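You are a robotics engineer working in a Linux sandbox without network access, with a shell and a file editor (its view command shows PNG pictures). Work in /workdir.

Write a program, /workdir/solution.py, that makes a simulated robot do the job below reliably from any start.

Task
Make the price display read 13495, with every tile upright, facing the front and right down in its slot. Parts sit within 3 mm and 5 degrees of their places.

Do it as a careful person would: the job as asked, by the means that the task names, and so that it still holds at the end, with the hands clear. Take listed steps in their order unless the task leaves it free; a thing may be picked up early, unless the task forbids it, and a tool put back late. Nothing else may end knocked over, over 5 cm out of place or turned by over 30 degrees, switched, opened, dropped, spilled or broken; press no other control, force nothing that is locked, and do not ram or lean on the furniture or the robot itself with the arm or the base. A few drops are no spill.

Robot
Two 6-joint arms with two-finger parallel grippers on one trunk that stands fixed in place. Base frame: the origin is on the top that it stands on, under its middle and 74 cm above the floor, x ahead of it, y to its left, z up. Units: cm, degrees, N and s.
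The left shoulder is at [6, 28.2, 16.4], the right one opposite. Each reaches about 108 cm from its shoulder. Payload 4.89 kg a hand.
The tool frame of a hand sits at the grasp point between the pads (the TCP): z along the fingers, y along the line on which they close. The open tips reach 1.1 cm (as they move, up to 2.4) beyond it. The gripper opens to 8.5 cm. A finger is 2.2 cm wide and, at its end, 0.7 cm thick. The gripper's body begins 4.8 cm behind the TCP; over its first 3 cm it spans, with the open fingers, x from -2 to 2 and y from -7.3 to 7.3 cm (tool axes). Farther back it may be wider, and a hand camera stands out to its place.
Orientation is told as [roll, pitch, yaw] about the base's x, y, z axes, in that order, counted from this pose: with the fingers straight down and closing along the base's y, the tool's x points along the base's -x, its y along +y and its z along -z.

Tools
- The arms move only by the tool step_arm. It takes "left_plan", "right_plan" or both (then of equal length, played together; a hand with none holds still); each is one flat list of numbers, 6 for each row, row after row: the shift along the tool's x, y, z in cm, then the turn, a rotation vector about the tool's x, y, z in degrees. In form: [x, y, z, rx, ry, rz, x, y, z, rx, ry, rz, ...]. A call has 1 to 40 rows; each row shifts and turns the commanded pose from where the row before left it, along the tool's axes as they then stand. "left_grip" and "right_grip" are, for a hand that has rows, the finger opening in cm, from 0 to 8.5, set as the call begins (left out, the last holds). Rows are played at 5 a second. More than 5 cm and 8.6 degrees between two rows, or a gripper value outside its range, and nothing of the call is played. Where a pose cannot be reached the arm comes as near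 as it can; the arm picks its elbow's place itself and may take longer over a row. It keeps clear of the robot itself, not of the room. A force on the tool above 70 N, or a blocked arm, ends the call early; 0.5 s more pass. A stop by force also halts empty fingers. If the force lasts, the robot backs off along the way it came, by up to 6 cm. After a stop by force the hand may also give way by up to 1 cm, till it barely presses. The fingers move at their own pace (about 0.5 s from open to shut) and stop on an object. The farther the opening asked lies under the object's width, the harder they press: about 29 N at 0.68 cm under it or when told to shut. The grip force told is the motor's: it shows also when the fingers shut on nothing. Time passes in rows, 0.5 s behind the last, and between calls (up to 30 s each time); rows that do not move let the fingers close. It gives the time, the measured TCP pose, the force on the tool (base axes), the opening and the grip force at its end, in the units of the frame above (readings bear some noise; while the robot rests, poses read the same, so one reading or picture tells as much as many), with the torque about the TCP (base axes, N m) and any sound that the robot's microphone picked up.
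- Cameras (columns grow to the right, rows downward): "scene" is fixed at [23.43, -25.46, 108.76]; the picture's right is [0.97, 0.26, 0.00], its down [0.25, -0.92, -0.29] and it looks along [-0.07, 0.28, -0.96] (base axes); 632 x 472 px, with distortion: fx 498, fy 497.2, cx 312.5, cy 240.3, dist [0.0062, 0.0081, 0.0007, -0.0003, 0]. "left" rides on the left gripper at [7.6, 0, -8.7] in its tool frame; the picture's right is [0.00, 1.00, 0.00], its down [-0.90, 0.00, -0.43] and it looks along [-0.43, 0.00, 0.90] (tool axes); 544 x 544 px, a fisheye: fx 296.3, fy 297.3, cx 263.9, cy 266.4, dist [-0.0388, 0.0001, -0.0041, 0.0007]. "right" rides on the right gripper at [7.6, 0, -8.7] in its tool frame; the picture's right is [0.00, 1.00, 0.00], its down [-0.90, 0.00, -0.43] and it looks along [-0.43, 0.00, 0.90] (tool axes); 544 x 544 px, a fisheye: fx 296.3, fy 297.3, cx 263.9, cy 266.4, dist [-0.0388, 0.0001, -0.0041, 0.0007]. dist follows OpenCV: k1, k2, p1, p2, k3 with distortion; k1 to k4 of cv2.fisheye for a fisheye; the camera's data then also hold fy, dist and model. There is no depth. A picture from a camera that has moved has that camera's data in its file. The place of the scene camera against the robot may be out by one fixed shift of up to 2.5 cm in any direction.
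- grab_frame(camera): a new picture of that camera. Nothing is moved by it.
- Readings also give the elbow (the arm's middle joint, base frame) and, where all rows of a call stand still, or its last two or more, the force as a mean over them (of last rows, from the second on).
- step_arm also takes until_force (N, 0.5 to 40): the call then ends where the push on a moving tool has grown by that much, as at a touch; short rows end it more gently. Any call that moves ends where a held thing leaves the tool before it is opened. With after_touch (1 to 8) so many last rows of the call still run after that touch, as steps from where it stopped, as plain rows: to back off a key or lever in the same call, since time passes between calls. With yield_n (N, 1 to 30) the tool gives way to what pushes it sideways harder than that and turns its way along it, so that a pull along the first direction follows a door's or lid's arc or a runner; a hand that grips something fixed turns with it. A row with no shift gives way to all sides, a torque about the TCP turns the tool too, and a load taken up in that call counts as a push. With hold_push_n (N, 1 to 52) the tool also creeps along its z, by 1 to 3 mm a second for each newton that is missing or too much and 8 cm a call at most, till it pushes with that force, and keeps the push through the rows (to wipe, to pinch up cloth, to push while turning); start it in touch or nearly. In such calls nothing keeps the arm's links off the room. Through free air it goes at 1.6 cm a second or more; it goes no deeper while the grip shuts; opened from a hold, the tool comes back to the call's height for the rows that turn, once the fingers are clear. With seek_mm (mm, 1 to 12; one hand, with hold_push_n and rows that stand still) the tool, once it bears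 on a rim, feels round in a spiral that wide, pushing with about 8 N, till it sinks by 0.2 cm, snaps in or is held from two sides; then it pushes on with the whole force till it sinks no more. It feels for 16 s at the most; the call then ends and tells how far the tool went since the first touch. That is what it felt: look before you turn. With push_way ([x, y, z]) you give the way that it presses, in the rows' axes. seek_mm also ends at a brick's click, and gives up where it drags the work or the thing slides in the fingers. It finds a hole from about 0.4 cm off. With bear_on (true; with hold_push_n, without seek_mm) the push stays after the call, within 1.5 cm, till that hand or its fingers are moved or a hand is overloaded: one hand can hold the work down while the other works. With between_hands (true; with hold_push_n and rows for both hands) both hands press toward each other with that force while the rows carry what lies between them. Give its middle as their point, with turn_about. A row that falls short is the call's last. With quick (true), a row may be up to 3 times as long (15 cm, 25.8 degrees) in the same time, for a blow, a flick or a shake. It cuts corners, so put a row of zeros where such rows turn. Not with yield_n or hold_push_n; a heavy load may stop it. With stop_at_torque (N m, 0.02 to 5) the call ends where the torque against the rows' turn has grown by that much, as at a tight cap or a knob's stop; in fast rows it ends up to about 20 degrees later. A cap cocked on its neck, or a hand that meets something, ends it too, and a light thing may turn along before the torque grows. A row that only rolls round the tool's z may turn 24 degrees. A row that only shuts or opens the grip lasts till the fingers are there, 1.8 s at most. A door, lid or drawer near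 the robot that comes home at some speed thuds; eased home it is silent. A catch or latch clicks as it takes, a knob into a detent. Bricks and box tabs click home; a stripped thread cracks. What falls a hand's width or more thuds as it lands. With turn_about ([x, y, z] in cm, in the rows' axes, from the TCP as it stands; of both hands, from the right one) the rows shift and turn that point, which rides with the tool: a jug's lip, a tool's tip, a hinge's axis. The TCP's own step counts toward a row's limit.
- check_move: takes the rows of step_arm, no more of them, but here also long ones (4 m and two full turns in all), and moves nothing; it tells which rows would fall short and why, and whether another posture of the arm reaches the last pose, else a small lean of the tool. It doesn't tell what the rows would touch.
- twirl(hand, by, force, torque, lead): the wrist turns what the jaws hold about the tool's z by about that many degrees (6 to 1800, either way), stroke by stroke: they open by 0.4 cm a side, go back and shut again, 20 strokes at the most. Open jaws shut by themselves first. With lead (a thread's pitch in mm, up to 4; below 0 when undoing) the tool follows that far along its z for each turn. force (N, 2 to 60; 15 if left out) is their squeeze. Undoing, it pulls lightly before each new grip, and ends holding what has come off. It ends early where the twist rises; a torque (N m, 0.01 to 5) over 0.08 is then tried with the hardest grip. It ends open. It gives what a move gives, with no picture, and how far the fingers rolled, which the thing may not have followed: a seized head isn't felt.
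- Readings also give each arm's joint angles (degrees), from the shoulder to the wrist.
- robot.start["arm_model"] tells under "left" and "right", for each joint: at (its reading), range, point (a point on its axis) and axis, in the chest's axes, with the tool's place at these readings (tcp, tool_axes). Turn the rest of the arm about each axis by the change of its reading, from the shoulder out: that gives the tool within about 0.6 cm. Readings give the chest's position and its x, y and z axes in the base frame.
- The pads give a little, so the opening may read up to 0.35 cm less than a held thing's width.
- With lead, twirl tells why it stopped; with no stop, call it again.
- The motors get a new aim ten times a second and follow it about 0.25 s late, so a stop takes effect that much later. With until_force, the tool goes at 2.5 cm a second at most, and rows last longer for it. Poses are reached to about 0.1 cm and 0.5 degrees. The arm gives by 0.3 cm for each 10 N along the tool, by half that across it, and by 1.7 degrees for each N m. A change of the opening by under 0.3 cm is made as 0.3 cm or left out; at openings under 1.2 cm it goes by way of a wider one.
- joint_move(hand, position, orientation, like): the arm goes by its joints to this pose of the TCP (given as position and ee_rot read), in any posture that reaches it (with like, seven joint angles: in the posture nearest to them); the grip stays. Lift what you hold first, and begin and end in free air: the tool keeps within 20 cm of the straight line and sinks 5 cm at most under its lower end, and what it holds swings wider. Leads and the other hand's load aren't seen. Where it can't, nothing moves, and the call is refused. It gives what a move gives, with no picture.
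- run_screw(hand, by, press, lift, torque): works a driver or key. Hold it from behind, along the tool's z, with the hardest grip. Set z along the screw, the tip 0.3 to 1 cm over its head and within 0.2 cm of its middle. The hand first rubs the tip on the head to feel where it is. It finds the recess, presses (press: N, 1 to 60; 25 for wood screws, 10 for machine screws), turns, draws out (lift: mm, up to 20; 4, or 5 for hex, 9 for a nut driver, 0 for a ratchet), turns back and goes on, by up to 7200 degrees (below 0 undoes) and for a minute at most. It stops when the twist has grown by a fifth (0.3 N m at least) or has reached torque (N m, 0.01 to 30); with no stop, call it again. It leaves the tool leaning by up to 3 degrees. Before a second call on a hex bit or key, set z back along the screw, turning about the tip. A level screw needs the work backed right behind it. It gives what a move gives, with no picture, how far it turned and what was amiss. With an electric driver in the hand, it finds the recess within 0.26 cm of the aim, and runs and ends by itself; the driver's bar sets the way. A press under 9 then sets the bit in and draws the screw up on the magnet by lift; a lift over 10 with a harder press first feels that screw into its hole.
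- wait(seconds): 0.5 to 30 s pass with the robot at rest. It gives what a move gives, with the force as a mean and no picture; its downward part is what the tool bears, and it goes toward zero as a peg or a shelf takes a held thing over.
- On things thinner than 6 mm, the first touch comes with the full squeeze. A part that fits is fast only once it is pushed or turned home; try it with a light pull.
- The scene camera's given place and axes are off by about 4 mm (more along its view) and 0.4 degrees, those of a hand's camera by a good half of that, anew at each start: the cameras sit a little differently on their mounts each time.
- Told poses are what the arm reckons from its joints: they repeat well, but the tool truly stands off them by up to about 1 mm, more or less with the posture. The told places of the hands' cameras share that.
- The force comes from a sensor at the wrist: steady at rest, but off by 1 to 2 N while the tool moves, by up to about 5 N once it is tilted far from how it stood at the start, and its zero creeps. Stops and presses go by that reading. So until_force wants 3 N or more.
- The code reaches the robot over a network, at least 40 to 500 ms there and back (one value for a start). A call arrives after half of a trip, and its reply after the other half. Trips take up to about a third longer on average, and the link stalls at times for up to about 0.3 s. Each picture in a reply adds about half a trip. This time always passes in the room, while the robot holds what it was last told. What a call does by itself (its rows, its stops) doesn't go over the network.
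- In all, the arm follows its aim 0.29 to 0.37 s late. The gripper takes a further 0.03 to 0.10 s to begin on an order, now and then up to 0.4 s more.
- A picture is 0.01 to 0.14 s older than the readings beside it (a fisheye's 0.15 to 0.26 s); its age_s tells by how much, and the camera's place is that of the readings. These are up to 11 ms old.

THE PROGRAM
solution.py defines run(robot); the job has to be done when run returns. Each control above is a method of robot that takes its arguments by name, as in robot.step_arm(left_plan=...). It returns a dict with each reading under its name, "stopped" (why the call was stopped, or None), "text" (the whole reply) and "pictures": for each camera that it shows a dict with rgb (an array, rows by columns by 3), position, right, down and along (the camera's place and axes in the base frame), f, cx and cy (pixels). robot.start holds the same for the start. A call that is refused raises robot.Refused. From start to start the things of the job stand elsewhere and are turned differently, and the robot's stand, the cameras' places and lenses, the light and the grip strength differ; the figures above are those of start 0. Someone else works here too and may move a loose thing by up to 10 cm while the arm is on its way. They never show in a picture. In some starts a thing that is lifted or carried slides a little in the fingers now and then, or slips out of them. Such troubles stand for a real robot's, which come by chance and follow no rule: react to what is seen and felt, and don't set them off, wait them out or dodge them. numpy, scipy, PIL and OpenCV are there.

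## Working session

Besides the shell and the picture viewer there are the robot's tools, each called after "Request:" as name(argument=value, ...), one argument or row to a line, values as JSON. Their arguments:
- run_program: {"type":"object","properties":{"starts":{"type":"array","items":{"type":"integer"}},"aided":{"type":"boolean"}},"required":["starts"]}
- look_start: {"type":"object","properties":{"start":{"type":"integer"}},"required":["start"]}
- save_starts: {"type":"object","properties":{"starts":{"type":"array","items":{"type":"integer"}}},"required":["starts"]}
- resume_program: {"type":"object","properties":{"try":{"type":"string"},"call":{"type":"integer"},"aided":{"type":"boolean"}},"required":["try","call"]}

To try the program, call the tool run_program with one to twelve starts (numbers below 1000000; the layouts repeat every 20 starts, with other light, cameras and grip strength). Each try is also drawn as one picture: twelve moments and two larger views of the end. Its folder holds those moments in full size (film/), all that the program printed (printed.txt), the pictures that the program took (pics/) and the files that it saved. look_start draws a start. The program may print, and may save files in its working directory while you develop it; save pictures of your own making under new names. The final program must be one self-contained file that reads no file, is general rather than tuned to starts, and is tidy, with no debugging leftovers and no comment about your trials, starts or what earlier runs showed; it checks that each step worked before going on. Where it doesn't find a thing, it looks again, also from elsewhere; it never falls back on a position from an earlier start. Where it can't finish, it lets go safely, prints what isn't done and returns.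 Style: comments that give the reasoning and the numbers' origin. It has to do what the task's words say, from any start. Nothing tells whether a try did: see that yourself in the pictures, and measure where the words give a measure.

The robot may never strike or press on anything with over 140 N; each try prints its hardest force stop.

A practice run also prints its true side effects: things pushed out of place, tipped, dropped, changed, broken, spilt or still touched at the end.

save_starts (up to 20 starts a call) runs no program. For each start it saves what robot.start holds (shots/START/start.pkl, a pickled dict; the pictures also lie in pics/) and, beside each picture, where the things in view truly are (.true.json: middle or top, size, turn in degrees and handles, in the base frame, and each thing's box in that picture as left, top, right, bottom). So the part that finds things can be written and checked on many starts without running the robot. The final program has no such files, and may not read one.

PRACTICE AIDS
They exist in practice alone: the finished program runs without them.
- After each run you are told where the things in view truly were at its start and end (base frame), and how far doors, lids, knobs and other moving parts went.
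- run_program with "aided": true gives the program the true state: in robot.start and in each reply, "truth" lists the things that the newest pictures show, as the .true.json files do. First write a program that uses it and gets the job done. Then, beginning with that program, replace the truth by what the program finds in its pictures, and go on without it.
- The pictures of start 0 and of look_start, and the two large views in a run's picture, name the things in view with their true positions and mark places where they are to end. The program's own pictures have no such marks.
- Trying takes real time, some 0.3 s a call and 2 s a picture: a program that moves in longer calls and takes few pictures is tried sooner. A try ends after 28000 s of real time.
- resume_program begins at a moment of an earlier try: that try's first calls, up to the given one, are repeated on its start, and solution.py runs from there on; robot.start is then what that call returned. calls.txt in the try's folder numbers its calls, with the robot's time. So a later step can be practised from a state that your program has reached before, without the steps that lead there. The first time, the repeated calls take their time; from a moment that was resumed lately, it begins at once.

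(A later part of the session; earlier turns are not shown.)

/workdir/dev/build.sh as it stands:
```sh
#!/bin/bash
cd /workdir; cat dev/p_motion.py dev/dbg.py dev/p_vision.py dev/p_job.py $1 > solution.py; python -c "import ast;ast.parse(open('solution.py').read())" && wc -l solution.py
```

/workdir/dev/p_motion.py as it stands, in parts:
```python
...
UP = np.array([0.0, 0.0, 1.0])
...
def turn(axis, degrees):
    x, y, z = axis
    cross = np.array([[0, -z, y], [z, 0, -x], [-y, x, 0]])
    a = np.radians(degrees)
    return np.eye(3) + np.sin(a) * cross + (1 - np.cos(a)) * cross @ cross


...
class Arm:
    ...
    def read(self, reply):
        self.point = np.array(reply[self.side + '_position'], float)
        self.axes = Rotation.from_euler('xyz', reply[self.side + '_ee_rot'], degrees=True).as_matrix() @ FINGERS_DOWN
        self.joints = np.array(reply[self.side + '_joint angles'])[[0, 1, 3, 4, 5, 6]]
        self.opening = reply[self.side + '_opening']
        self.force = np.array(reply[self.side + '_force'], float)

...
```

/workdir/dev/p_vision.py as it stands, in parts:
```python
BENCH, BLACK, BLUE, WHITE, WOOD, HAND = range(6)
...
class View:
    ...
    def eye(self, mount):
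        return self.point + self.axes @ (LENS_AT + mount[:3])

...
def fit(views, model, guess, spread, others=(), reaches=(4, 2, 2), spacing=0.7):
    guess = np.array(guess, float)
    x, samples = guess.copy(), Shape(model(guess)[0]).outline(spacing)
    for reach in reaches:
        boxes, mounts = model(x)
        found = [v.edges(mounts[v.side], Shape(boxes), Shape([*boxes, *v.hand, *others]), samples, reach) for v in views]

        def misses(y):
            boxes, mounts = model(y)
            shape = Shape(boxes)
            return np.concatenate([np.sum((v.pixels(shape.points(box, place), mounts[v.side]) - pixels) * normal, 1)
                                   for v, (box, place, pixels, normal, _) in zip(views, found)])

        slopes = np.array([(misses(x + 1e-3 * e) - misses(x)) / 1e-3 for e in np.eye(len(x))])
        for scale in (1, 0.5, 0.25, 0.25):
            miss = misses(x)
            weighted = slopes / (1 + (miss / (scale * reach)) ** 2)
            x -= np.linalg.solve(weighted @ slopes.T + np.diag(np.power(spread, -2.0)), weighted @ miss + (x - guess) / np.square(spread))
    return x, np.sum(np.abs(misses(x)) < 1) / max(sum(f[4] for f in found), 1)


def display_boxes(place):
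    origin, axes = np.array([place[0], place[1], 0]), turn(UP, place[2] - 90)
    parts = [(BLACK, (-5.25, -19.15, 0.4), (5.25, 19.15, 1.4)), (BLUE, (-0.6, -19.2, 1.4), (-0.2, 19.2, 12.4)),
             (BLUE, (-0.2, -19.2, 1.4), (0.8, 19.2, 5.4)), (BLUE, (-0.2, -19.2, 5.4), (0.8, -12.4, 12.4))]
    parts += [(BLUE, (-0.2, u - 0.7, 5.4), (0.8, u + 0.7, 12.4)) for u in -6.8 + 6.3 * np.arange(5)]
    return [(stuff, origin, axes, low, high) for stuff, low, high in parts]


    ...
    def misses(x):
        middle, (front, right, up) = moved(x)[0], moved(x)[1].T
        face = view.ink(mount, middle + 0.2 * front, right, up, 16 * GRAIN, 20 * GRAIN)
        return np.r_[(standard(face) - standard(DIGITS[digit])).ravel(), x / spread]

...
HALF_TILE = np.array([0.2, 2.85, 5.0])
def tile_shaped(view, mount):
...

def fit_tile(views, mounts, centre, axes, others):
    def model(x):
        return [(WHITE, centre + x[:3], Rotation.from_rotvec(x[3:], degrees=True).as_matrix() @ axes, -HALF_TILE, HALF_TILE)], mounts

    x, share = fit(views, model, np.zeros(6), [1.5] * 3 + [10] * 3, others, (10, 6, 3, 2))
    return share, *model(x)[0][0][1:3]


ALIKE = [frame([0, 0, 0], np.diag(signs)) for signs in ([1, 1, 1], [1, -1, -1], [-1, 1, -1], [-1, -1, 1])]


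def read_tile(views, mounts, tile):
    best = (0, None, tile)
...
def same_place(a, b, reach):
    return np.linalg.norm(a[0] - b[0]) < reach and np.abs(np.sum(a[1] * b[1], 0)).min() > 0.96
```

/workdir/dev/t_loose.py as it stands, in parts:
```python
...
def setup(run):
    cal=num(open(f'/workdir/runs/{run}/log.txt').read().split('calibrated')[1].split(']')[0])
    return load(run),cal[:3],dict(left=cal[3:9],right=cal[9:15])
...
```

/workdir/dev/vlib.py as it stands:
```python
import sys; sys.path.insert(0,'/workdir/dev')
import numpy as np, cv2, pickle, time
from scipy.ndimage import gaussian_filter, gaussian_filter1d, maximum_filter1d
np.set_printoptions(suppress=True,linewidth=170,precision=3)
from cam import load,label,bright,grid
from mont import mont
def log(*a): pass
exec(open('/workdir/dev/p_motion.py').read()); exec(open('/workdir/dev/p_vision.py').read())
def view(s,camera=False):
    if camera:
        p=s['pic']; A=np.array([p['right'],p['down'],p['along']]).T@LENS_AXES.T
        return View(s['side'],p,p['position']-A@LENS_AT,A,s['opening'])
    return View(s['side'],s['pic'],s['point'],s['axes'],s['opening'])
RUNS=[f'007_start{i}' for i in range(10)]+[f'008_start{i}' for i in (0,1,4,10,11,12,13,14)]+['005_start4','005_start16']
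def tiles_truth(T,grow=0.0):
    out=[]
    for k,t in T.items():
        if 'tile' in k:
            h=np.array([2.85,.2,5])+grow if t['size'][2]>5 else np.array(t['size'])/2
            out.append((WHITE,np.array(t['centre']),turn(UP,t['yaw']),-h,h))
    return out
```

```bash
cd /workdir; grep -A3 '^depth' runs/012_start18/log.txt | grep -v '^--' | cut -c1-190 | head -24; echo; grep '^found\|^=== pickup\|^depth\|^meet\|^read tile\|SETBACK' runs/012_start18/log.txt | cut -c1-200 | head -32; grep -A1 '^depth' runs/012_start7/log.txt | grep -o '^depth.*\|op [0-9.]*' | tr '\n' ' '
```

```text
depth 0.8
move right [ 46.12 -28.85   5.47  -7.95  20.87 -14.9 ] -> [ 46.24 -28.87   5.52] [-15.6, 20.1, -13.5] F [1.2 1.5 3. ] op 4.71 t 177.3   
move right [ 49.9  -27.01  14.32  -7.95  20.87 -14.9 ] -> [ 49.93 -27.07  14.31] [-15.6, 20.0, -13.4] F [ 0.3  0.3 -0.2] op 7.32 t 181.1   
SETBACK the fingers did not close on the tile
depth -0.04
move left [36.   10.55  6.05 84.97  0.46  0.29] -> [36.06 10.52  6.09] [0.7, 0.4, 84.9] F [-0.1 -1.4  0.4] op 0.4 t 235.3   
move left [36.   10.55  8.55 84.97  0.46  0.29] -> [36.01 10.55  8.62] [0.7, 0.4, 84.9] F [ 0.4 -0.7 -0.8] op 0.4 t 238.0   
move left [36.   10.55 26.   84.97  0.46  0.29] -> [36.   10.54 26.09] [0.5, 0.5, 84.9] F [-0.1 -0.8 -0.9] op 0.4 t 240.9   
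depth 0.8
move right [ 61.86 -17.14   1.63 -90.26  -6.56  -1.6 ] -> [ 61.69 -17.12   2.02] [-2.5, -6.4, -89.9] F [-7.2  0.4  9.7] op 4.96 t 425.5   
move right [ 62.14 -16.02  11.37 -90.26  -6.56  -1.6 ] -> [ 62.13 -16.06  11.38] [-2.0, -6.4, -89.9] F [ 0.3  0.1 -0.6] op 7.35 t 429.6   
SETBACK the fingers did not close on the tile
depth -0.02
move left [ 38.1    4.06   2.39  93.78 -14.2   -2.38] -> [38.21  4.02  2.59] [-2.9, -14.1, 94.8] F [-0.1 -0.9  0.4] op 4.71 t 544.2 stopped in row 2 (left hand): the held thing left the tool
move left [ 37.88   1.84  11.09  93.78 -14.2   -2.38] -> [37.89  1.8  11.29] [-2.9, -14.1, 94.8] F [-0.4 -0.8 -0.4] op 7.32 t 547.7   
SETBACK the fingers did not close on the tile
depth 0.05
move left [ 38.51   6.14   2.18 -83.43  -0.51   2.27] -> [38.54  6.16  2.38] [2.3, -0.6, -83.5] F [-0.3 -1.5  5.4] op 4.88 t 599.5   
move left [ 38.14   6.18  11.22 -83.43  -0.51   2.27] -> [38.11  6.18 11.29] [2.3, -0.6, -83.5] F [ 0.  -1.   0.3] op 7.35 t 603.6   
SETBACK the fingers did not close on the tile
depth -0.11
move right [35.62 29.41  2.23 21.76 -0.59 -3.55] -> [35.64 29.4   2.31] [-3.7, -0.6, 21.8] F [0.  0.5 0.8] op 4.67 t 780.0   
move right [35.33 29.89 11.11 21.76 -0.59 -3.55] -> [35.34 29.87 11.13] [-3.7, -0.6, 21.8] F [ 0.7  0.2 -0.6] op 7.28 t 783.5   
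SETBACK the fingers did not close on the tile

SETBACK the tile slipped out of the fingers
SETBACK tile 1 does not stand in its rack
read tile 0.31 4
found None [[0.98, -0.1, 0.15], [0.13, 0.96, -0.26], [-0.12, 0.27, 0.95], [45.42, -29.05, 4.39]]
=== pickup right [ 46.4 -28.7   6.2  -8.   20.9 -14.9] 5.7 gap 0.65 [[-0.87, 0.0, 0.5], [0.0, 1.0, -0.0], [-0.5, 0.0, -0.87], [1.23, 0.0, 1.7]]
depth 0.8
SETBACK the fingers did not close on the tile
read tile 0.96 1
found 1 [[1.0, -0.09, -0.01], [-0.01, -0.01, -1.0], [0.09, 1.0, -0.01], [35.98, 10.53, 2.8]]
=== pickup left [36.  10.6  6.  85.   0.5  0.3] 0.4 gap 2.22 [[0.0, 0.0, -1.0], [-1.0, -0.0, 0.0], [-0.0, 1.0, -0.0], [-0.0, -3.25, 0.0]]
depth -0.04
meet 0 6 6.9 5.3 [ 50.   2.  30. -90. -45.   0.] [ 50.  -3.  31. -90.  45.   0.]
SETBACK the tile slipped out of the fingers
SETBACK tile 3 does not stand in its rack
read tile 0.02 7
found None [[-1.0, -0.0, 0.06], [-0.06, -0.02, -1.0], [0.0, -1.0, 0.02], [43.84, 14.89, 0.06]]
SETBACK the fingers have no room to take the fallen tile
read tile 0.19 3
found None [[-0.03, -0.11, -0.99], [-1.0, 0.0, 0.03], [0.0, 0.99, -0.11], [61.83, -15.77, 0.41]]
=== pickup right [ 61.9 -17.1   2.4 -90.3  -6.6  -1.6] 5.7 gap 0.59 [[-0.0, -0.0, 1.0], [-0.0, -1.0, 0.0], [1.0, 0.0, -0.0], [-1.86, -0.0, -1.5]]
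depth 0.8
SETBACK the fingers did not close on the tile
SETBACK the tile slipped out of the fingers
SETBACK tile 4 does not stand in its rack
read tile 0.96 4
found 4 [[-0.04, 0.01, 1.0], [-1.0, -0.07, -0.04], [0.07, -1.0, 0.01], [37.96, 7.54, 0.25]]
=== pickup left [ 38.1   4.1   2.4  93.8 -14.2  -2.4] 5.7 gap 0.43 [[-0.26, 0.0, 0.97], [-0.0, 1.0, -0.0], [-0.97, -0.0, -0.26], [2.08, 0.0, 3.51]]
depth -0.02
SETBACK the fingers did not close on the tile
read tile 0.96 4
found 4 [[-0.04, 0.0, 1.0], [-0.99, -0.11, -0.04], [0.11, -0.99, 0.01], [38.41, 7.62, 0.36]]
=== pickup left [ 38.5   6.1   2.2 -83.4  -0.5   2.3] 5.7 gap 0.42 [[0.0, -0.0, -1.0], [-0.0, -1.0, 0.0], [-1.0, 0.0, 0.0], [1.86, 0.0, 1.5]]
depth 0.07 op 4.8 depth -0.16 op 4.65 depth 0.05 op 4.71 depth 0.69 op 4.71 depth -0.09 op 4.77 depth -0.14 op 4.71 depth -0.05 op 4.77 depth -0.2 op 4.71 depth -0.16 op 4.77 depth -0.19 op 4.77 depth 0.02 op 4.84 depth 0.01 op 5.67 depth 0.1 op 5.67 depth 0.09 op 5.67 depth -0.21 op 4.77 depth -0.16 op 4.77 depth -0.03 op 4.77 depth 0.03 op 4.77 depth 0.71 op 4.77 depth 0.71 op 4.77 depth -0.31 op 5.67 depth 0.36 op 4.77 depth -0.12 op 4.77 depth 0.84 op 4.71 depth -0.05 op 4.77 depth -0.03 op 4.65 depth -0.27 op 4.8 depth 0.04 op 4.77 depth 0.02 op 4.68 depth -0.03 op 4.56 
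```

```bash
cd /workdir; cat runs/012_start18/log.txt runs/012_start7/log.txt | grep -B2 -A1 '^depth' | grep -v '^--' | sed 's/move [a-z]* //; s/stopped in row [0-9]* ([a-z]* hand): //' | cut -c1-150 | sed -n '13,24p;53,72p'; grep '^loose\|^found' runs/012_start18/log.txt | sed 's/np.float64//g' | cut -c1-170 | head -24
```

```text
[ 38.12   4.27   1.59  93.78 -14.2   -2.38] -> [38.23  4.2   2.01] [-2.4, -14.2, 94.7] F [-0.4 -0.7  1.2] op 6.92 t 540.5 the force on the tool change
[ 38.1    4.06   2.39  93.78 -14.2   -2.38] -> [38.2   4.06  2.39] [-2.5, -14.2, 94.7] F [-0.1 -0.6  0.2] op 6.92 t 542.0   
depth -0.02
[ 38.1    4.06   2.39  93.78 -14.2   -2.38] -> [38.21  4.02  2.59] [-2.9, -14.1, 94.8] F [-0.1 -0.9  0.4] op 4.71 t 544.2 the held thing left the tool
[ 38.54   6.14   1.43 -83.43  -0.51   2.27] -> [38.54  6.2   1.78] [2.1, -0.6, -83.5] F [ 0.7 -0.9  1.6] op 6.95 t 596.2 the force on the tool changed
[ 38.51   6.14   2.18 -83.43  -0.51   2.27] -> [38.51  6.2   2.18] [2.1, -0.6, -83.5] F [ 0.3 -1.5  0.4] op 6.92 t 597.7   
depth 0.05
[ 38.51   6.14   2.18 -83.43  -0.51   2.27] -> [38.54  6.16  2.38] [2.3, -0.6, -83.5] F [-0.3 -1.5  5.4] op 4.88 t 599.5   
[35.65 29.36  1.33 21.76 -0.59 -3.55] -> [35.67 29.38  1.83] [-3.5, -0.6, 21.9] F [ 0.2 -0.6  1.7] op 6.88 t 776.4 the force on the tool change  
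[35.62 29.41  2.23 21.76 -0.59 -3.55] -> [35.65 29.38  2.24] [-3.6, -0.6, 21.8] F [-0.4  0.4  0. ] op 6.88 t 777.9   
depth -0.11
[35.62 29.41  2.23 21.76 -0.59 -3.55] -> [35.64 29.4   2.31] [-3.7, -0.6, 21.8] F [0.  0.5 0.8] op 4.67 t 780.0   
[ 34.4   -2.65   1.33 196.79  -0.54   3.28] -> [34.41 -2.59  1.87] [3.1, -0.5, -163.3] F [-1.   0.1  0.1] op 6.91 t 197.7 the force on the tool change
[ 34.39  -2.6    2.27 196.79  -0.54   3.28] -> [34.41 -2.57  2.29] [3.2, -0.5, -163.3] F [-1.1  0.4 -1.4] op 6.91 t 198.9   
depth -0.16
[ 34.39  -2.6    2.27 196.79  -0.54   3.28] -> [34.24 -2.22  2.44] [2.7, -0.4, -162.8] F [-6.1 11.9  1.5] op 4.65 t 200.9   
[ 34.15  -2.92   1.69 198.25  15.3   -2.46] -> [34.07 -2.99  2.02] [-2.1, 15.0, -162.2] F [-0.5  0.5  0.7] op 6.97 t 308.4 the force on the tool chang
[ 33.98  -3.01   2.41 198.25  15.3   -2.46] -> [33.96 -3.    2.41] [-2.3, 15.1, -162.2] F [-0.1  0.3 -1. ] op 6.97 t 309.6   
depth 0.05
[ 33.98  -3.01   2.41 198.25  15.3   -2.46] -> [33.97 -2.99  2.62] [-2.6, 15.1, -162.3] F [-0.9 -0.5  5.3] op 4.71 t 311.2   
[ 46.03 -20.79   9.57  -3.18  45.59 -19.72] -> [ 46.06 -20.79   9.63] [-27.6, 42.3, -22.5] F [-1.3 -0.1 -0.3] op 6.91 t 349.8   
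[ 41.82 -21.93   5.75  -3.18  45.59 -19.72] -> [ 41.9  -21.93   5.82] [-27.6, 42.3, -22.5] F [-1.  0. -1.] op 6.91 t 354.6   
depth 0.69
[ 41.82 -21.93   5.75  -3.18  45.59 -19.72] -> [ 41.9  -21.99   5.89] [-27.4, 42.3, -22.4] F [0.2 0.5 2.3] op 4.71 t 356.2   
[ 30.96 -11.96   1.54 174.08  14.83  -2.39] -> [ 30.78 -12.05   2.03] [-2.3, 14.8, 173.7] F [0.2 1.4 1. ] op 6.91 t 428.6 the force on the tool change
[ 30.72 -11.97   2.43 174.08  14.83  -2.39] -> [ 30.67 -12.06   2.38] [-2.4, 14.9, 173.7] F [-0.4  0.4 -0.7] op 6.91 t 429.8   
depth -0.09
[ 30.72 -11.97   2.43 174.08  14.83  -2.39] -> [ 30.67 -12.04   2.6 ] [-2.8, 14.8, 173.6] F [-1.1  0.1  4.3] op 4.77 t 431.4   
[ 31.07 -11.44   1.55 174.22  14.64  -2.98] -> [ 30.97 -11.5    2.05] [-2.5, 14.6, 173.5] F [-0.6  0.1  0.3] op 6.91 t 470.4 the force on the tool cha
[ 30.84 -11.46   2.42 174.22  14.64  -2.98] -> [ 30.85 -11.57   2.46] [-2.6, 14.6, 173.5] F [-0.3  0.7 -1.1] op 6.91 t 471.6   
depth -0.14
[ 30.84 -11.46   2.42 174.22  14.64  -2.98] -> [ 30.82 -11.51   2.6 ] [-3.3, 14.7, 173.4] F [-1.7  0.1  4.1] op 4.71 t 473.9   
loose 74 57 [((0.76), [43.96, -4.74, 5.93]), ((0.73), [44.1, -12.37, 5.91]), ((0.72), [43.94, -4.75, 5.89]), ((0.64), [44.02, -4.75, 4.38])]
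found None [[0.98, -0.1, 0.15], [0.13, 0.96, -0.26], [-0.12, 0.27, 0.95], [45.42, -29.05, 4.39]]
loose 63 51 [((0.82), [35.98, 10.53, 2.8]), ((0.74), [61.31, 28.13, 4.3]), ((0.64), [43.89, -21.13, 4.84]), ((0.54), [44.67, -12.2, 7.72])]
found 1 [[1.0, -0.09, -0.01], [-0.01, -0.01, -1.0], [0.09, 1.0, -0.01], [35.98, 10.53, 2.8]]
loose 70 53 [((0.74), [43.91, 29.87, 5.99]), ((0.68), [43.84, 14.89, 0.06]), ((0.64), [41.28, -20.57, 2.21]), ((0.62), [43.83, -15.0, 5.96])]
found None [[-1.0, -0.0, 0.06], [-0.06, -0.02, -1.0], [0.0, -1.0, 0.02], [43.84, 14.89, 0.06]]
loose 69 54 [((0.81), [43.89, 22.2, 5.93]), ((0.59), [61.83, -15.77, 0.41]), ((0.57), [42.11, -16.9, 4.4]), ((0.55), [42.85, -15.91, 4.9])]
found None [[-0.03, -0.11, -0.99], [-1.0, 0.0, 0.03], [0.0, 0.99, -0.11], [61.83, -15.77, 0.41]]
loose 75 60 [((0.92), [37.96, 7.54, 0.25]), ((0.9), [37.96, 7.55, 0.23]), ((0.83), [45.43, -30.29, 3.2]), ((0.6), [43.38, 22.58, 7.86])]
found 4 [[-0.04, 0.01, 1.0], [-1.0, -0.07, -0.04], [0.07, -1.0, 0.01], [37.96, 7.54, 0.25]]
loose 82 64 [((0.96), [38.41, 7.62, 0.36]), ((0.94), [38.41, 7.63, 0.33]), ((0.94), [38.41, 7.63, 0.38]), ((0.91), [38.41, 7.63, 0.35])]
found 4 [[-0.04, 0.0, 1.0], [-0.99, -0.11, -0.04], [0.11, -0.99, 0.01], [38.41, 7.62, 0.36]]
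loose 68 46 [((0.96), [35.69, 29.31, 0.28]), ((0.95), [35.69, 29.31, 0.27]), ((0.94), [37.61, 18.38, 1.05]), ((0.92), [35.7, 29.31, 0.28])]
found 5 [[-0.03, 0.05, 1.0], [-0.37, 0.93, -0.06], [-0.93, -0.37, -0.01], [35.69, 29.31, 0.28]]
loose 52 38 [((0.93), [37.59, 18.38, 1.06]), ((0.93), [36.04, 28.87, 0.34]), ((0.92), [38.86, 7.64, 0.24]), ((0.92), [36.05, 28.87, 0.33])]
found 5 [[-0.03, 0.07, 1.0], [-0.34, 0.94, -0.07], [-0.94, -0.34, -0.0], [36.04, 28.87, 0.34]]
loose 79 58 [((0.97), [38.85, 7.64, 0.23]), ((0.96), [38.86, 7.63, 0.23]), ((0.95), [36.17, 28.65, 0.3]), ((0.94), [36.17, 28.66, 0.29])]
found 3 [[0.34, -0.05, 0.94], [-0.94, 0.05, 0.34], [-0.07, -1.0, -0.03], [37.6, 18.38, 1.07]]
loose 74 56 [((0.96), [36.15, 28.64, 0.29]), ((0.94), [36.15, 28.64, 0.29]), ((0.94), [36.18, 28.65, 0.3]), ((0.93), [36.15, 28.64, 0.3])]
found 3 [[0.34, -0.05, 0.94], [-0.94, 0.06, 0.34], [-0.07, -1.0, -0.03], [37.6, 18.4, 1.05]]
loose 71 57 [((0.97), [36.17, 28.63, 0.34]), ((0.96), [36.14, 28.62, 0.33]), ((0.96), [36.14, 28.62, 0.34]), ((0.95), [36.14, 28.62, 0.35])]
found 3 [[0.32, -0.04, 0.94], [-0.94, 0.06, 0.33], [-0.07, -1.0, -0.02], [37.59, 18.4, 1.06]]
loose 85 66 [((0.98), [36.14, 28.6, 0.27]), ((0.97), [36.13, 28.6, 0.29]), ((0.95), [38.89, 7.6, 0.28]), ((0.95), [36.13, 28.6, 0.28])]
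found 3 [[0.33, -0.05, 0.94], [-0.94, 0.06, 0.33], [-0.07, -1.0, -0.03], [37.61, 18.36, 1.07]]
```

```bash
cd /workdir/dev; python - <<'E'
v=open('p_vision.py').read()
v=v.replace("return x, np.sum(np.abs(misses(x)) < 1) / max(sum(f[4] for f in found), 1)","return x, np.sum(np.abs(misses(x)) < 1) / (sum(f[4] for f in found) + 20)")
a=v.index("def fit_tile("); b=v.index("ALIKE =")
v=v[:a]+'''def fit_tile(views, mounts, centre, axes, others):
    def model(x):
        half = HALF_TILE * [0.02, 1, 1]
        return [(WHITE, centre + x[:3], Rotation.from_rotvec(x[3:], degrees=True).as_matrix() @ axes, -half, half)], mounts

    x, share = fit(views, model, np.zeros(6), [1.5] * 3 + [10] * 3, others, (10, 6, 3, 2))
    _, centre, axes, *_ = model(x)[0][0]
    seen_side = np.mean([np.sign((view.eye(mounts[view.side]) - centre) @ axes[:, 0]) for view in views])
    return share, centre - 0.2 * seen_side * axes[:, 0], axes


'''+v[b:]
open('p_vision.py','w').write(v)
E
cat > t_loose2.py <<'E'
from t_loose import *
def scene(S,disp,T):
    T0={}
    for s in S[:4]: T0.update(s['T'])
    homes=[np.array(t['centre']) for k,t in T0.items() if 'tile' in k]; x=np.mean([h[0] for h in homes])
    ok=lambda t:t.get('tilt',0)<5 and min(abs(t['centre'][2]-5.8),abs(t['centre'][2]-10))<.2
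    known=[(np.array(t['centre']),turn(UP,t['yaw']-90)) for k,t in T.items() if 'tile' in k and ok(t)]
    loose={k[6:-5]:t for k,t in T.items() if 'tile' in k and not ok(t)}
    others=[(WOOD,np.array([x,h[1],0]),np.eye(3),np.array([-2.25,-5.3,0]),np.array([2.25,5.3,2.65])) for h in homes]+[(WHITE,c,A,-HALF_TILE,HALF_TILE) for c,A in known]+display_boxes(disp)
    return known,loose,others
def groups(run):
    S,disp,M=setup(run); T={}; G=[]; cur=[]; seen=set()
    for s in S:
        T.update(s['T'])
        if s['tag']=='lost':
            cur.append(s)
        elif cur:
            key=tuple(sorted((k,tuple(np.round(t['centre']))) for k,t in T1.items()))
            if key not in seen: G.append((cur[:4],T1))
            seen.add(key); cur=[]
        if len(cur)<=4: T1=dict(T)
    return [(g,M,*scene(S,disp,T)) for g,T in G]
if __name__=='__main__':
  for run in sys.argv[1:]:
    for gi,(g,M,known,loose,others) in enumerate(groups(run)[:7]):
        V=[view(s) for s in g]; t0=time.time()
        guesses=[p for v in V for p in tile_shaped(v,M[v.side])]; tried=list(known); fits=[]
        for p in guesses:
            if not any(same_place(p,o,1.0) for o in tried):
                tried.append(p); fits.append(fit_tile(V,M,*p,others))
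        fits=[f for f in fits if not any(same_place(f[1:],o,2.0) for o in known) and f[1][2]-np.abs(f[2][2])@HALF_TILE>-0.5]
        out=[]
        for k,t in loose.items():
            m=[f for f in fits if np.linalg.norm(f[1]-t['centre'])<0.7]
            if m:
                b=max(m,key=lambda f:f[0]); out.append(f"{k} {b[0]:.2f} e{(b[1]-t['centre']).round(1)} t{np.degrees(np.arccos(abs(b[2][2,2]))):.0f}/{t.get('tilt')} r{np.degrees(np.arcsin(abs(b[2][2,1]))):.0f}")
            else: out.append(f"{k} MISS {t['centre']} t{t.get('tilt')}")
        false=sorted([f for f in fits if all(np.linalg.norm(f[1]-t['centre'])>0.7 for t in loose.values())],key=lambda f:-f[0])[:2]
        print(run[4:],gi,f'y{g[1]["point"][1]:.0f} {time.time()-t0:.0f}s','; '.join(out),'| false',[(round(float(f[0]),2),f[1].round().tolist()) for f in false])
E
python t_loose2.py 012_start7 012_start18
```

```text
start7 0 y-8 4s one 0.92 e[-0.   0.   0.1] t90/90 r0 | false [(0.45, [40.0, -17.0, 8.0]), (0.38, [39.0, -17.0, 9.0])]
start7 1 y8 4s one 0.93 e[0.1 0.1 0.1] t90/90 r1; three 0.69 e[ 0.2  0.1 -0. ] t37/35 r0 | false [(0.51, [40.0, -19.0, 5.0]), (0.5, [37.0, -1.0, 2.0])]
start7 2 y8 4s one 0.92 e[ 0.  -0.  -0.1] t90/90 r1; three 0.77 e[ 0.2  0.  -0.2] t37/35 r0 | false [(0.48, [37.0, 14.0, 7.0]), (0.47, [37.0, -1.0, 2.0])]
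start7 3 y-4 4s one 0.94 e[ 0.   0.  -0.1] t90/90 r0; three 0.76 e[ 0.1  0.  -0.1] t37/35 r1; four 0.91 e[ 0.1 -0.  -0.1] t90/90 r1 | false [(0.4, [35.0, 12.0, 10.0]), (0.37, [40.0, 10.0, 4.0])]
start7 4 y-4 5s one 0.92 e[-0.   0.  -0.1] t90/90 r0; three 0.75 e[0.1 0.  0.2] t35/35 r0; four 0.91 e[-0.   0.  -0.1] t90/90 r1 | false [(0.54, [39.0, -26.0, 5.0]), (0.41, [39.0, -33.0, 6.0])]
start7 5 y-29 4s one 0.89 e[-0.   0.1 -0. ] t89/90 r0; three MISS [36.2, 15.0, 4.2] t35; four 0.90 e[-0.   0.  -0.1] t90/90 r0; nine 0.91 e[ 0.1 -0.  -0.1] t90/90 r2 | false [(0.51, [41.0, -5.0, 5.0]), (0.44, [29.0, -12.0, 3.0])]
start7 6 y-29 4s one 0.90 e[-0.   0.1 -0.1] t90/90 r0; three MISS [36.2, 15.0, 4.2] t35; four 0.89 e[-0.   0.  -0.1] t89/90 r0; nine 0.90 e[ 0.1 -0.  -0.1] t90/90 r1 | false [(0.47, [41.0, -5.0, 5.0]), (0.45, [29.0, -12.0, 3.0])]
start18 0 y-3 3s one MISS [36.0, 10.5, 2.9] t90 | false [(0.46, [45.0, -12.0, 8.0]), (0.4, [44.0, -19.0, 7.0])]
start18 1 y15 3s three MISS [38.5, 17.4, 2.9] t90 | false [(0.48, [44.0, -14.0, 6.0]), (0.38, [44.0, 30.0, 7.0])]
start18 2 y5 5s three MISS [38.5, 19.2, 2.9] t90; four 0.93 e[-0.   0.  -0.1] t90/90 r0 | false [(0.47, [46.0, -31.0, 3.0]), (0.45, [42.0, -5.0, 8.0])]
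start18 3 y20 5s three 0.90 e[-0.  -0.  -0.1] t89/92 r16; four 0.91 e[-0.   0.  -0.1] t90/90 r1; five 0.93 e[ 0.  -0.  -0.1] t90/90 r0 | false [(0.49, [39.0, 6.0, 4.0]), (0.44, [44.0, 22.0, 8.0])]
start18 4 y20 4s three 0.92 e[-0.1 -0.  -0.1] t89/92 r16; five 0.93 e[-0.   0.  -0.1] t90/90 r0 | false [(0.41, [43.0, 22.0, 8.0]), (0.38, [45.0, 22.0, 9.0])]
start18 5 y20 5s three 0.91 e[-0.1 -0.  -0.2] t89/92 r16; five 0.91 e[ 0.  -0.  -0.1] t90/90 r0 | false [(0.35, [44.0, 22.0, 8.0]), (0.33, [44.0, 22.0, 8.0])]
```

```bash
cd /workdir && ls -la . dev runs 2>/dev/null | head -100 && wc -l dev/p_*.py dev/dbg.py dev/e_hook.py && cat dev/build.sh && cat dev/dbg.py && cat dev/e_hook.py
```

```text
.:
total 92
drwxr-xr-x  7 agent agent  4096 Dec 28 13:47 .
drwxr-xr-x 22 root  root   4096 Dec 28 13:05 ..
drwxr-xr-x  2 agent agent  4096 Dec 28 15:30 dev
drwxr-xr-x  2 agent agent  4096 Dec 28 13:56 pics
drwxr-xr-x 52 agent agent  4096 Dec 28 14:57 runs
drwxr-xr-x 22 agent agent  4096 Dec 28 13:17 shots
-rw-r--r--  1 agent agent 56830 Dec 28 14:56 solution.py
drwxr-xr-x  3 agent agent  4096 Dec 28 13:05 start0
-rw-r--r--  1 agent agent   849 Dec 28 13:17 tools_show.py

dev:
total 12856
drwxr-xr-x 2 agent agent    4096 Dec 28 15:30 .
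drwxr-xr-x 7 agent agent    4096 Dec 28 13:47 ..
-rw-r--r-- 1 agent agent    2246 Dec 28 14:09 ba.pkl
-rw-r--r-- 1 agent agent    4245 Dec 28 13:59 ba.py
-rw-r--r-- 1 agent agent    4249 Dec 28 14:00 ba0.py
-rw-r--r-- 1 agent agent    4260 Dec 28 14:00 ba1.py
-rw-r--r-- 1 agent agent    4491 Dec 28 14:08 ba2.py
-rwxr-xr-x 1 agent agent     185 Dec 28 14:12 build.sh
-rw-r--r-- 1 agent agent    2176 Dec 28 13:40 cam.py
-rw-r--r-- 1 agent agent     347 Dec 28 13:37 dbg.py
-rw-r--r-- 1 agent agent    1036 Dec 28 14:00 dig.py
-rw-r--r-- 1 agent agent 3064826 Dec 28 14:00 digits.pkl
-rw-r--r-- 1 agent agent    1240 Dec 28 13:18 e1.py
-rw-r--r-- 1 agent agent    2153 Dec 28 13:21 e2.py
-rw-r--r-- 1 agent agent    7135 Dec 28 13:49 e3.py
-rw-r--r-- 1 agent agent    1861 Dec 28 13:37 e4.py
-rw-r--r-- 1 agent agent    1778 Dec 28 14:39 e_drop.py
-rw-r--r-- 1 agent agent     862 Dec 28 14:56 e_hook.py
-rw-r--r-- 1 agent agent    5417 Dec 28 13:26 kin.py
-rw-r--r-- 1 agent agent    1840 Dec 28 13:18 lib0.py
-rw-r--r-- 1 agent agent     717 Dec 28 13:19 mont.py
-rw-r--r-- 1 agent agent   31000 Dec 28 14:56 p_job.py
-rw-r--r-- 1 agent agent   16895 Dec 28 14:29 p_job_v1.py
-rw-r--r-- 1 agent agent   20093 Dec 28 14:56 p_job_v2.py
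-rw-r--r-- 1 agent agent    8173 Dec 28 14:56 p_motion.py
-rw-r--r-- 1 agent agent   16647 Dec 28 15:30 p_vision.py
-rw-r--r-- 1 agent agent    2312 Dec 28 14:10 plan2.py
-rw-r--r-- 1 agent agent    2723 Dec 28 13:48 plan_test.py
-rw-r--r-- 1 agent agent 9786502 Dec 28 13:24 s004.pkl
-rw-r--r-- 1 agent agent   40789 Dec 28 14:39 sol_010.py
-rw-r--r-- 1 agent agent     836 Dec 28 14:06 strokes.pkl
-rw-r--r-- 1 agent agent     807 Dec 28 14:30 summ.py
-rw-r--r-- 1 agent agent    1189 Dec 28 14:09 t_cal.py
-rw-r--r-- 1 agent agent    1081 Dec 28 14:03 t_coarse.py
-rw-r--r-- 1 agent agent    2002 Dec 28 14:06 t_dig.py
-rw-r--r-- 1 agent agent    1669 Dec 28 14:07 t_hand.py
-rw-r--r-- 1 agent agent    1441 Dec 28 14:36 t_hover.py
-rw-r--r-- 1 agent agent    2302 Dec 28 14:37 t_hover2.py
-rw-r--r-- 1 agent agent    1599 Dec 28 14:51 t_loose.py
-rw-r--r-- 1 agent agent    2386 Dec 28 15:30 t_loose2.py
-rw-r--r-- 1 agent agent    1485 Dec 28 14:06 t_tile.py
-rw-r--r-- 1 agent agent    1048 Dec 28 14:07 vlib.py

runs:
total 208
drwxr-xr-x 52 agent agent 4096 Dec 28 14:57 .
drwxr-xr-x  7 agent agent 4096 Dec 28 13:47 ..
drwxr-xr-x  3 agent agent 4096 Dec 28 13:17 002_start1
drwxr-xr-x  4 agent agent 4096 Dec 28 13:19 003_start16
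drwxr-xr-x  4 agent agent 4096 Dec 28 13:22 004_start16
drwxr-xr-x  4 agent agent 4096 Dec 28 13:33 005_start16
drwxr-xr-x  4 agent agent 4096 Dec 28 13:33 005_start4
drwxr-xr-x  4 agent agent 4096 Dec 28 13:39 006_start16
drwxr-xr-x  4 agent agent 4096 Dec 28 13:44 007_start0
drwxr-xr-x  4 agent agent 4096 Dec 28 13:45 007_start1
drwxr-xr-x  4 agent agent 4096 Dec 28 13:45 007_start2
drwxr-xr-x  4 agent agent 4096 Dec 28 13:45 007_start3
drwxr-xr-x  4 agent agent 4096 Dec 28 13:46 007_start4
drwxr-xr-x  4 agent agent 4096 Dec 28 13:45 007_start5
drwxr-xr-x  4 agent agent 4096 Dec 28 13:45 007_start6
drwxr-xr-x  4 agent agent 4096 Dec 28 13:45 007_start7
drwxr-xr-x  4 agent agent 4096 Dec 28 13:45 007_start8
drwxr-xr-x  4 agent agent 4096 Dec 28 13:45 007_start9
drwxr-xr-x  4 agent agent 4096 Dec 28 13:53 008_start0
drwxr-xr-x  4 agent agent 4096 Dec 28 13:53 008_start1
drwxr-xr-x  4 agent agent 4096 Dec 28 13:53 008_start10
drwxr-xr-x  4 agent agent 4096 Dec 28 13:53 008_start11
drwxr-xr-x  4 agent agent 4096 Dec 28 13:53 008_start12
drwxr-xr-x  4 agent agent 4096 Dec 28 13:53 008_start13
drwxr-xr-x  4 agent agent 4096 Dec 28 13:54 008_start14
drwxr-xr-x  4 agent agent 4096 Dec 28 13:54 008_start4
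drwxr-xr-x  4 agent agent 4096 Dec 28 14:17 009_start10
drwxr-xr-x  4 agent agent 4096 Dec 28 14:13 009_start13
drwxr-xr-x  4 agent agent 4096 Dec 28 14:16 009_start3
drwxr-xr-x  4 agent agent 4096 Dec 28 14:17 009_start4
drwxr-xr-x  4 agent agent 4096 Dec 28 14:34 010_start13
drwxr-xr-x  4 agent agent 4096 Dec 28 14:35 010_start15
drwxr-xr-x  4 agent agent 4096 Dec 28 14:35 010_start17
drwxr-xr-x  4 agent agent 4096 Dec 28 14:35 010_start18
drwxr-xr-x  4 agent agent 4096 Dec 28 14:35 010_start19
drwxr-xr-x  4 agent agent 4096 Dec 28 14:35 010_start20
drwxr-xr-x  4 agent agent 4096 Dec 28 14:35 010_start21
drwxr-xr-x  4 agent agent 4096 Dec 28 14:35 010_start22
drwxr-xr-x  4 agent agent 4096 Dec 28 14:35 010_start25
drwxr-xr-x  4 agent agent 4096 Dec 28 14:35 010_start26
  606 dev/p_job.py
  336 dev/p_job_v1.py
  401 dev/p_job_v2.py
  171 dev/p_motion.py
  300 dev/p_vision.py
    5 dev/dbg.py
   17 dev/e_hook.py
 1836 total
#!/bin/bash
cd /workdir; cat dev/p_motion.py dev/dbg.py dev/p_vision.py dev/p_job.py $1 > solution.py; python -c "import ast;ast.parse(open('solution.py').read())" && wc -l solution.py
import pickle
def log(*a): print(*a, file=open('log.txt', 'a'))
def keep(tag, arm, r):
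    pic = dict(r['pictures'][arm.side]); pic['rgb'] = cv2.imencode('.png', pic['rgb'])[1]
    pickle.dump(dict(tag=tag, side=arm.side, pic=pic, truth=r.get('truth'), point=arm.point, axes=arm.axes, pose=arm.pose, opening=arm.opening), open('shots.pkl', 'ab'))

_sight = Job.sight_foot
def _dropping(self, arm, slot, foot, flip, lean, felt):
    if not hasattr(self, 'dropped'):
        self.dropped, self.rng = set(), np.random.default_rng(int(abs(self.robot.start['left_position'][0]) * 100) + SEED)
    if slot not in self.dropped and slot in SLOTS:
        self.dropped.add(slot)
        show = self.showing_pose(foot, slot, flip, lean); top = raised(arm.pose, show[2])
        way = between(arm.pose, top, 3, 8) + between(top, show, 3, 8)
        k = self.rng.integers(2, len(way) - 1)
        self.carry(arm, *way[:k], step=3.1)
        arm.move(*way[k:k + 3], step=3.1, grip=1.0, rest=1)
        log('DROP', PRICE[slot], arm.point, k, len(way))
        self.carry(arm, arm.pose, grip=0.0, rest=2)
    return _sight(self, arm, slot, foot, flip, lean, felt)
Job.sight_foot = _dropping
SEED, SLOTS = 0, (0, 1, 2, 3, 4)
```

```bash
cd /workdir && cat dev/p_motion.py
```

```text
import numpy as np
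import cv2
from scipy.ndimage import gaussian_filter, gaussian_filter1d, maximum_filter1d
from scipy.spatial.distance import cdist
from scipy.spatial.transform import Rotation

UP = np.array([0.0, 0.0, 1.0])
FINGERS_DOWN = np.diag([-1.0, 1.0, -1.0])
HANDS = ('left', 'right')


def turn(axis, degrees):
    x, y, z = axis
    cross = np.array([[0, -z, y], [z, 0, -x], [-y, x, 0]])
    a = np.radians(degrees)
    return np.eye(3) + np.sin(a) * cross + (1 - np.cos(a)) * cross @ cross


def unit(v):
    return v / np.linalg.norm(v)


def pose(point, yaw, lean, roll=0):
    return np.array([*point, yaw, lean, roll], float)


def axes_of(p):
    return turn(UP, p[3]) @ turn([1, 0, 0], p[5]) @ turn([0, 1, 0], p[4]) @ FINGERS_DOWN


def raised(p, z):
    return pose([p[0], p[1], z], *p[3:])


def advanced(p, distance):
    return pose(p[:3] + distance * axes_of(p)[:, 2], *p[3:])


def frame(point, axes):
    return np.r_[np.c_[axes, point], [[0, 0, 0, 1]]]


def between(a, b, step, degrees):
    d = b - a
    angle = np.sqrt(d[3:] @ d[3:] + 2 * abs(d[3] * d[4]) * np.sin(np.radians(max(abs(a[5]), abs(b[5])))))
    count = max(1, int(np.ceil(max(np.linalg.norm(d[:3]) / step, angle / degrees))))
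    return [a + d * (k + 1) / count for k in range(count)]


class Linkage:
    def __init__(self, start, side):
        model, joints = start['arm_model'][side], [0, 1, 3, 4, 5, 6]
        chest = np.array(start['chest position'])
        self.at, self.range = np.array(model['at'])[joints], np.array(model['range'])[joints]
        self.point = np.array(model['point'])[joints] + chest
        self.axis = np.array([unit(np.array(model['axis'][j])) for j in joints])
        self.tcp = np.array(model['tcp']) + chest
        self.tool = Rotation.from_matrix(np.array(model['tool_axes']).T).as_matrix()
        base, shoulder, elbow, wrist1, wrist2, flange = self.point
        out, z = unit(shoulder - base), self.tool[:, 2]
        elbow2, wrist3 = elbow + out * np.dot(shoulder - elbow, out), flange - 10 * z
        def tool(*p):
            return self.tcp + self.tool @ p
        rods = [(0, base - 12 * UP, base + 2 * UP, 6.5), (1, base, shoulder + 2.5 * out, 6.3),
                (1, shoulder, elbow2, 5.0), (2, elbow, elbow2 + 2 * out, 6.0), (2, elbow, wrist1, 4.2),
                (3, wrist1 - 2 * out, wrist2 + 1.5 * out, 4.5), (4, wrist2 - 2 * unit(wrist3 - wrist2), wrist3, 4.5),
                (4, wrist3 - 2 * z, flange, 4.5), (5, flange, tool(0, 0, -8), 4.0),
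                (5, tool(0, -4.5, -6), tool(0, 4.5, -6), 2.0), (5, tool(7.6, 0, -9.7), tool(4, 0, -12), 2.8),
                (5, tool(0, 0, -4), tool(0, 0, -1), 2.0)]
        balls = [(link, *(a + k * (b - a)), radius) for link, a, b, radius in rods
                 for k in np.linspace(0, 1, int(np.linalg.norm(b - a) / 2.5) + 2)]
        balls = np.array(balls)
        self.link, self.centre, self.radius = balls[:, 0].astype(int), balls[:, 1:4], balls[:, 4]

    def frames(self, q):
        rot, shift, rots, shifts = np.eye(3), np.zeros(3), [], []
        for j in range(6):
            step = turn(self.axis[j], q[j] - self.at[j])
            shift = shift + rot @ (self.point[j] - step @ self.point[j])
            rot = rot @ step
            rots.append(rot)
            shifts.append(shift)
        return np.array(rots), np.array(shifts)

    def solve(self, p, q):
        q, goal = np.array(q, float), axes_of(p)
        for _ in range(25):
            rots, shifts = self.frames(q)
            tcp = rots[5] @ self.tcp + shifts[5]
            miss = np.r_[p[:3] - tcp, 30 * Rotation.from_matrix(goal @ (rots[5] @ self.tool).T).as_rotvec()]
            if np.linalg.norm(miss) < 0.05:
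                return q if np.all((q > self.range[:, 0] + 3) & (q < self.range[:, 1] - 3)) and q[2] > 15 else None
            axis = np.einsum('jab,jb->ja', rots, self.axis)
            point = np.einsum('jab,jb->ja', rots, self.point) + shifts
            jac = np.c_[np.cross(axis, tcp - point), 30 * axis]
            step = np.degrees(np.linalg.solve(jac @ jac.T + 0.1 * np.eye(6), jac @ miss))
            q += step * min(1, 20 / np.abs(step).max())
        return None

    def balls(self, q):
        rots, shifts = self.frames(q)
        return np.einsum('nab,nb->na', rots[self.link], self.centre) + shifts[self.link]


class Arm:
    def __init__(self, robot, side):
        self.robot, self.side = robot, side
        self.sign = 1 if side == 'left' else -1
        self.linkage = Linkage(robot.start, side)
        self.read(robot.start)
        self.aim_point, self.aim_axes = self.point, self.axes
        self.pose = pose(self.point, robot.start[side + '_ee_rot'][2], 0)

    def read(self, reply):
        self.point = np.array(reply[self.side + '_position'], float)
        self.axes = Rotation.from_euler('xyz', reply[self.side + '_ee_rot'], degrees=True).as_matrix() @ FINGERS_DOWN
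        self.joints = np.array(reply[self.side + '_joint angles'])[[0, 1, 3, 4, 5, 6]]
        self.opening = reply[self.side + '_opening']
        self.force = np.array(reply[self.side + '_force'], float)

    def pose_at(self, tool):
        yaw, roll, lean = Rotation.from_matrix(tool[:3, :3] @ FINGERS_DOWN).as_euler('ZXY', degrees=True)
        return pose(tool[:3, 3], (yaw + 180 + 20 * self.sign) % 360 - 180 - 20 * self.sign, lean, roll)

    def move(self, *way, step=4.0, grip=None, rest=0, **limits):
        poses, last = [], self.pose
        if np.linalg.norm(self.aim_axes - axes_of(last)) > 0.015:
            poses.append(last)
        for goal in way:
            poses += between(last, goal, step, 7.9)
            last = goal
        poses += [last] * rest
        while poses:
            part, poses = poses[:40], poses[40:]
            rows, point, axes = [], self.aim_point, self.aim_axes
            for p in part:
                new = axes_of(p)
                rows += [*(axes.T @ (p[:3] - point)), *np.degrees(Rotation.from_matrix(axes.T @ new).as_rotvec())]
                point, axes = p[:3], new
            order = {self.side + '_plan': [float(v) for v in rows], **limits}
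            if grip is not None:
                order[self.side + '_grip'] = grip
            reply = self.robot.step_arm(**order)
            self.read(reply)
            miss = np.linalg.norm(self.point - point)
            log('move', self.side, np.round(part[-1], 2), '->', self.point, reply[self.side + '_ee_rot'], 'F', self.force, 'op', self.opening, 't', reply['clock'], (reply['stopped'] or '')[:60], 'MISS' if miss > 0.5 and not reply['stopped'] else '', reply.get('sound', ''))
            if reply['stopped'] or miss > 0.5:
                line = np.array([q for a, b in zip([self.pose] + part, part) for q in between(a, b, 0.02, 0.5)] + [self.pose])
                self.pose = line[np.argmin([np.linalg.norm(q[:3] - self.point) + np.linalg.norm(axes_of(q) - self.axes) for q in line])]
                self.aim_point, self.aim_axes = self.pose[:3], axes_of(self.pose)
                if np.linalg.norm(self.aim_point - self.point) > 0.5:
                    self.pose = pose(self.point, *self.pose[3:])
                    self.aim_point, self.aim_axes = self.point, self.axes
                return False
            self.pose, self.aim_point, self.aim_axes = part[-1], point, axes
            if not limits and self.point[2] > 19:
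                error = Rotation.from_matrix(axes.T @ self.axes).as_rotvec()
                self.aim_point, self.aim_axes = (point + self.point) / 2, axes @ Rotation.from_rotvec(error / 2).as_matrix()
        return True

    def can_follow(self, way):
        rows, point, axes, last = [], self.aim_point, self.aim_axes, self.pose
        for goal in way:
            for p in between(last, goal, 100, 60):
                new = axes_of(p)
                rows += [*(axes.T @ (p[:3] - point)), *np.degrees(Rotation.from_matrix(axes.T @ new).as_rotvec())]
                point, axes = p[:3], new
            last = goal
        r = self.robot.check_move(**{self.side + '_plan': [float(v) for v in rows]})
        if 'fall short' in r['text']: log('check', r['text'])
        return 'fall short' not in r['text']
```

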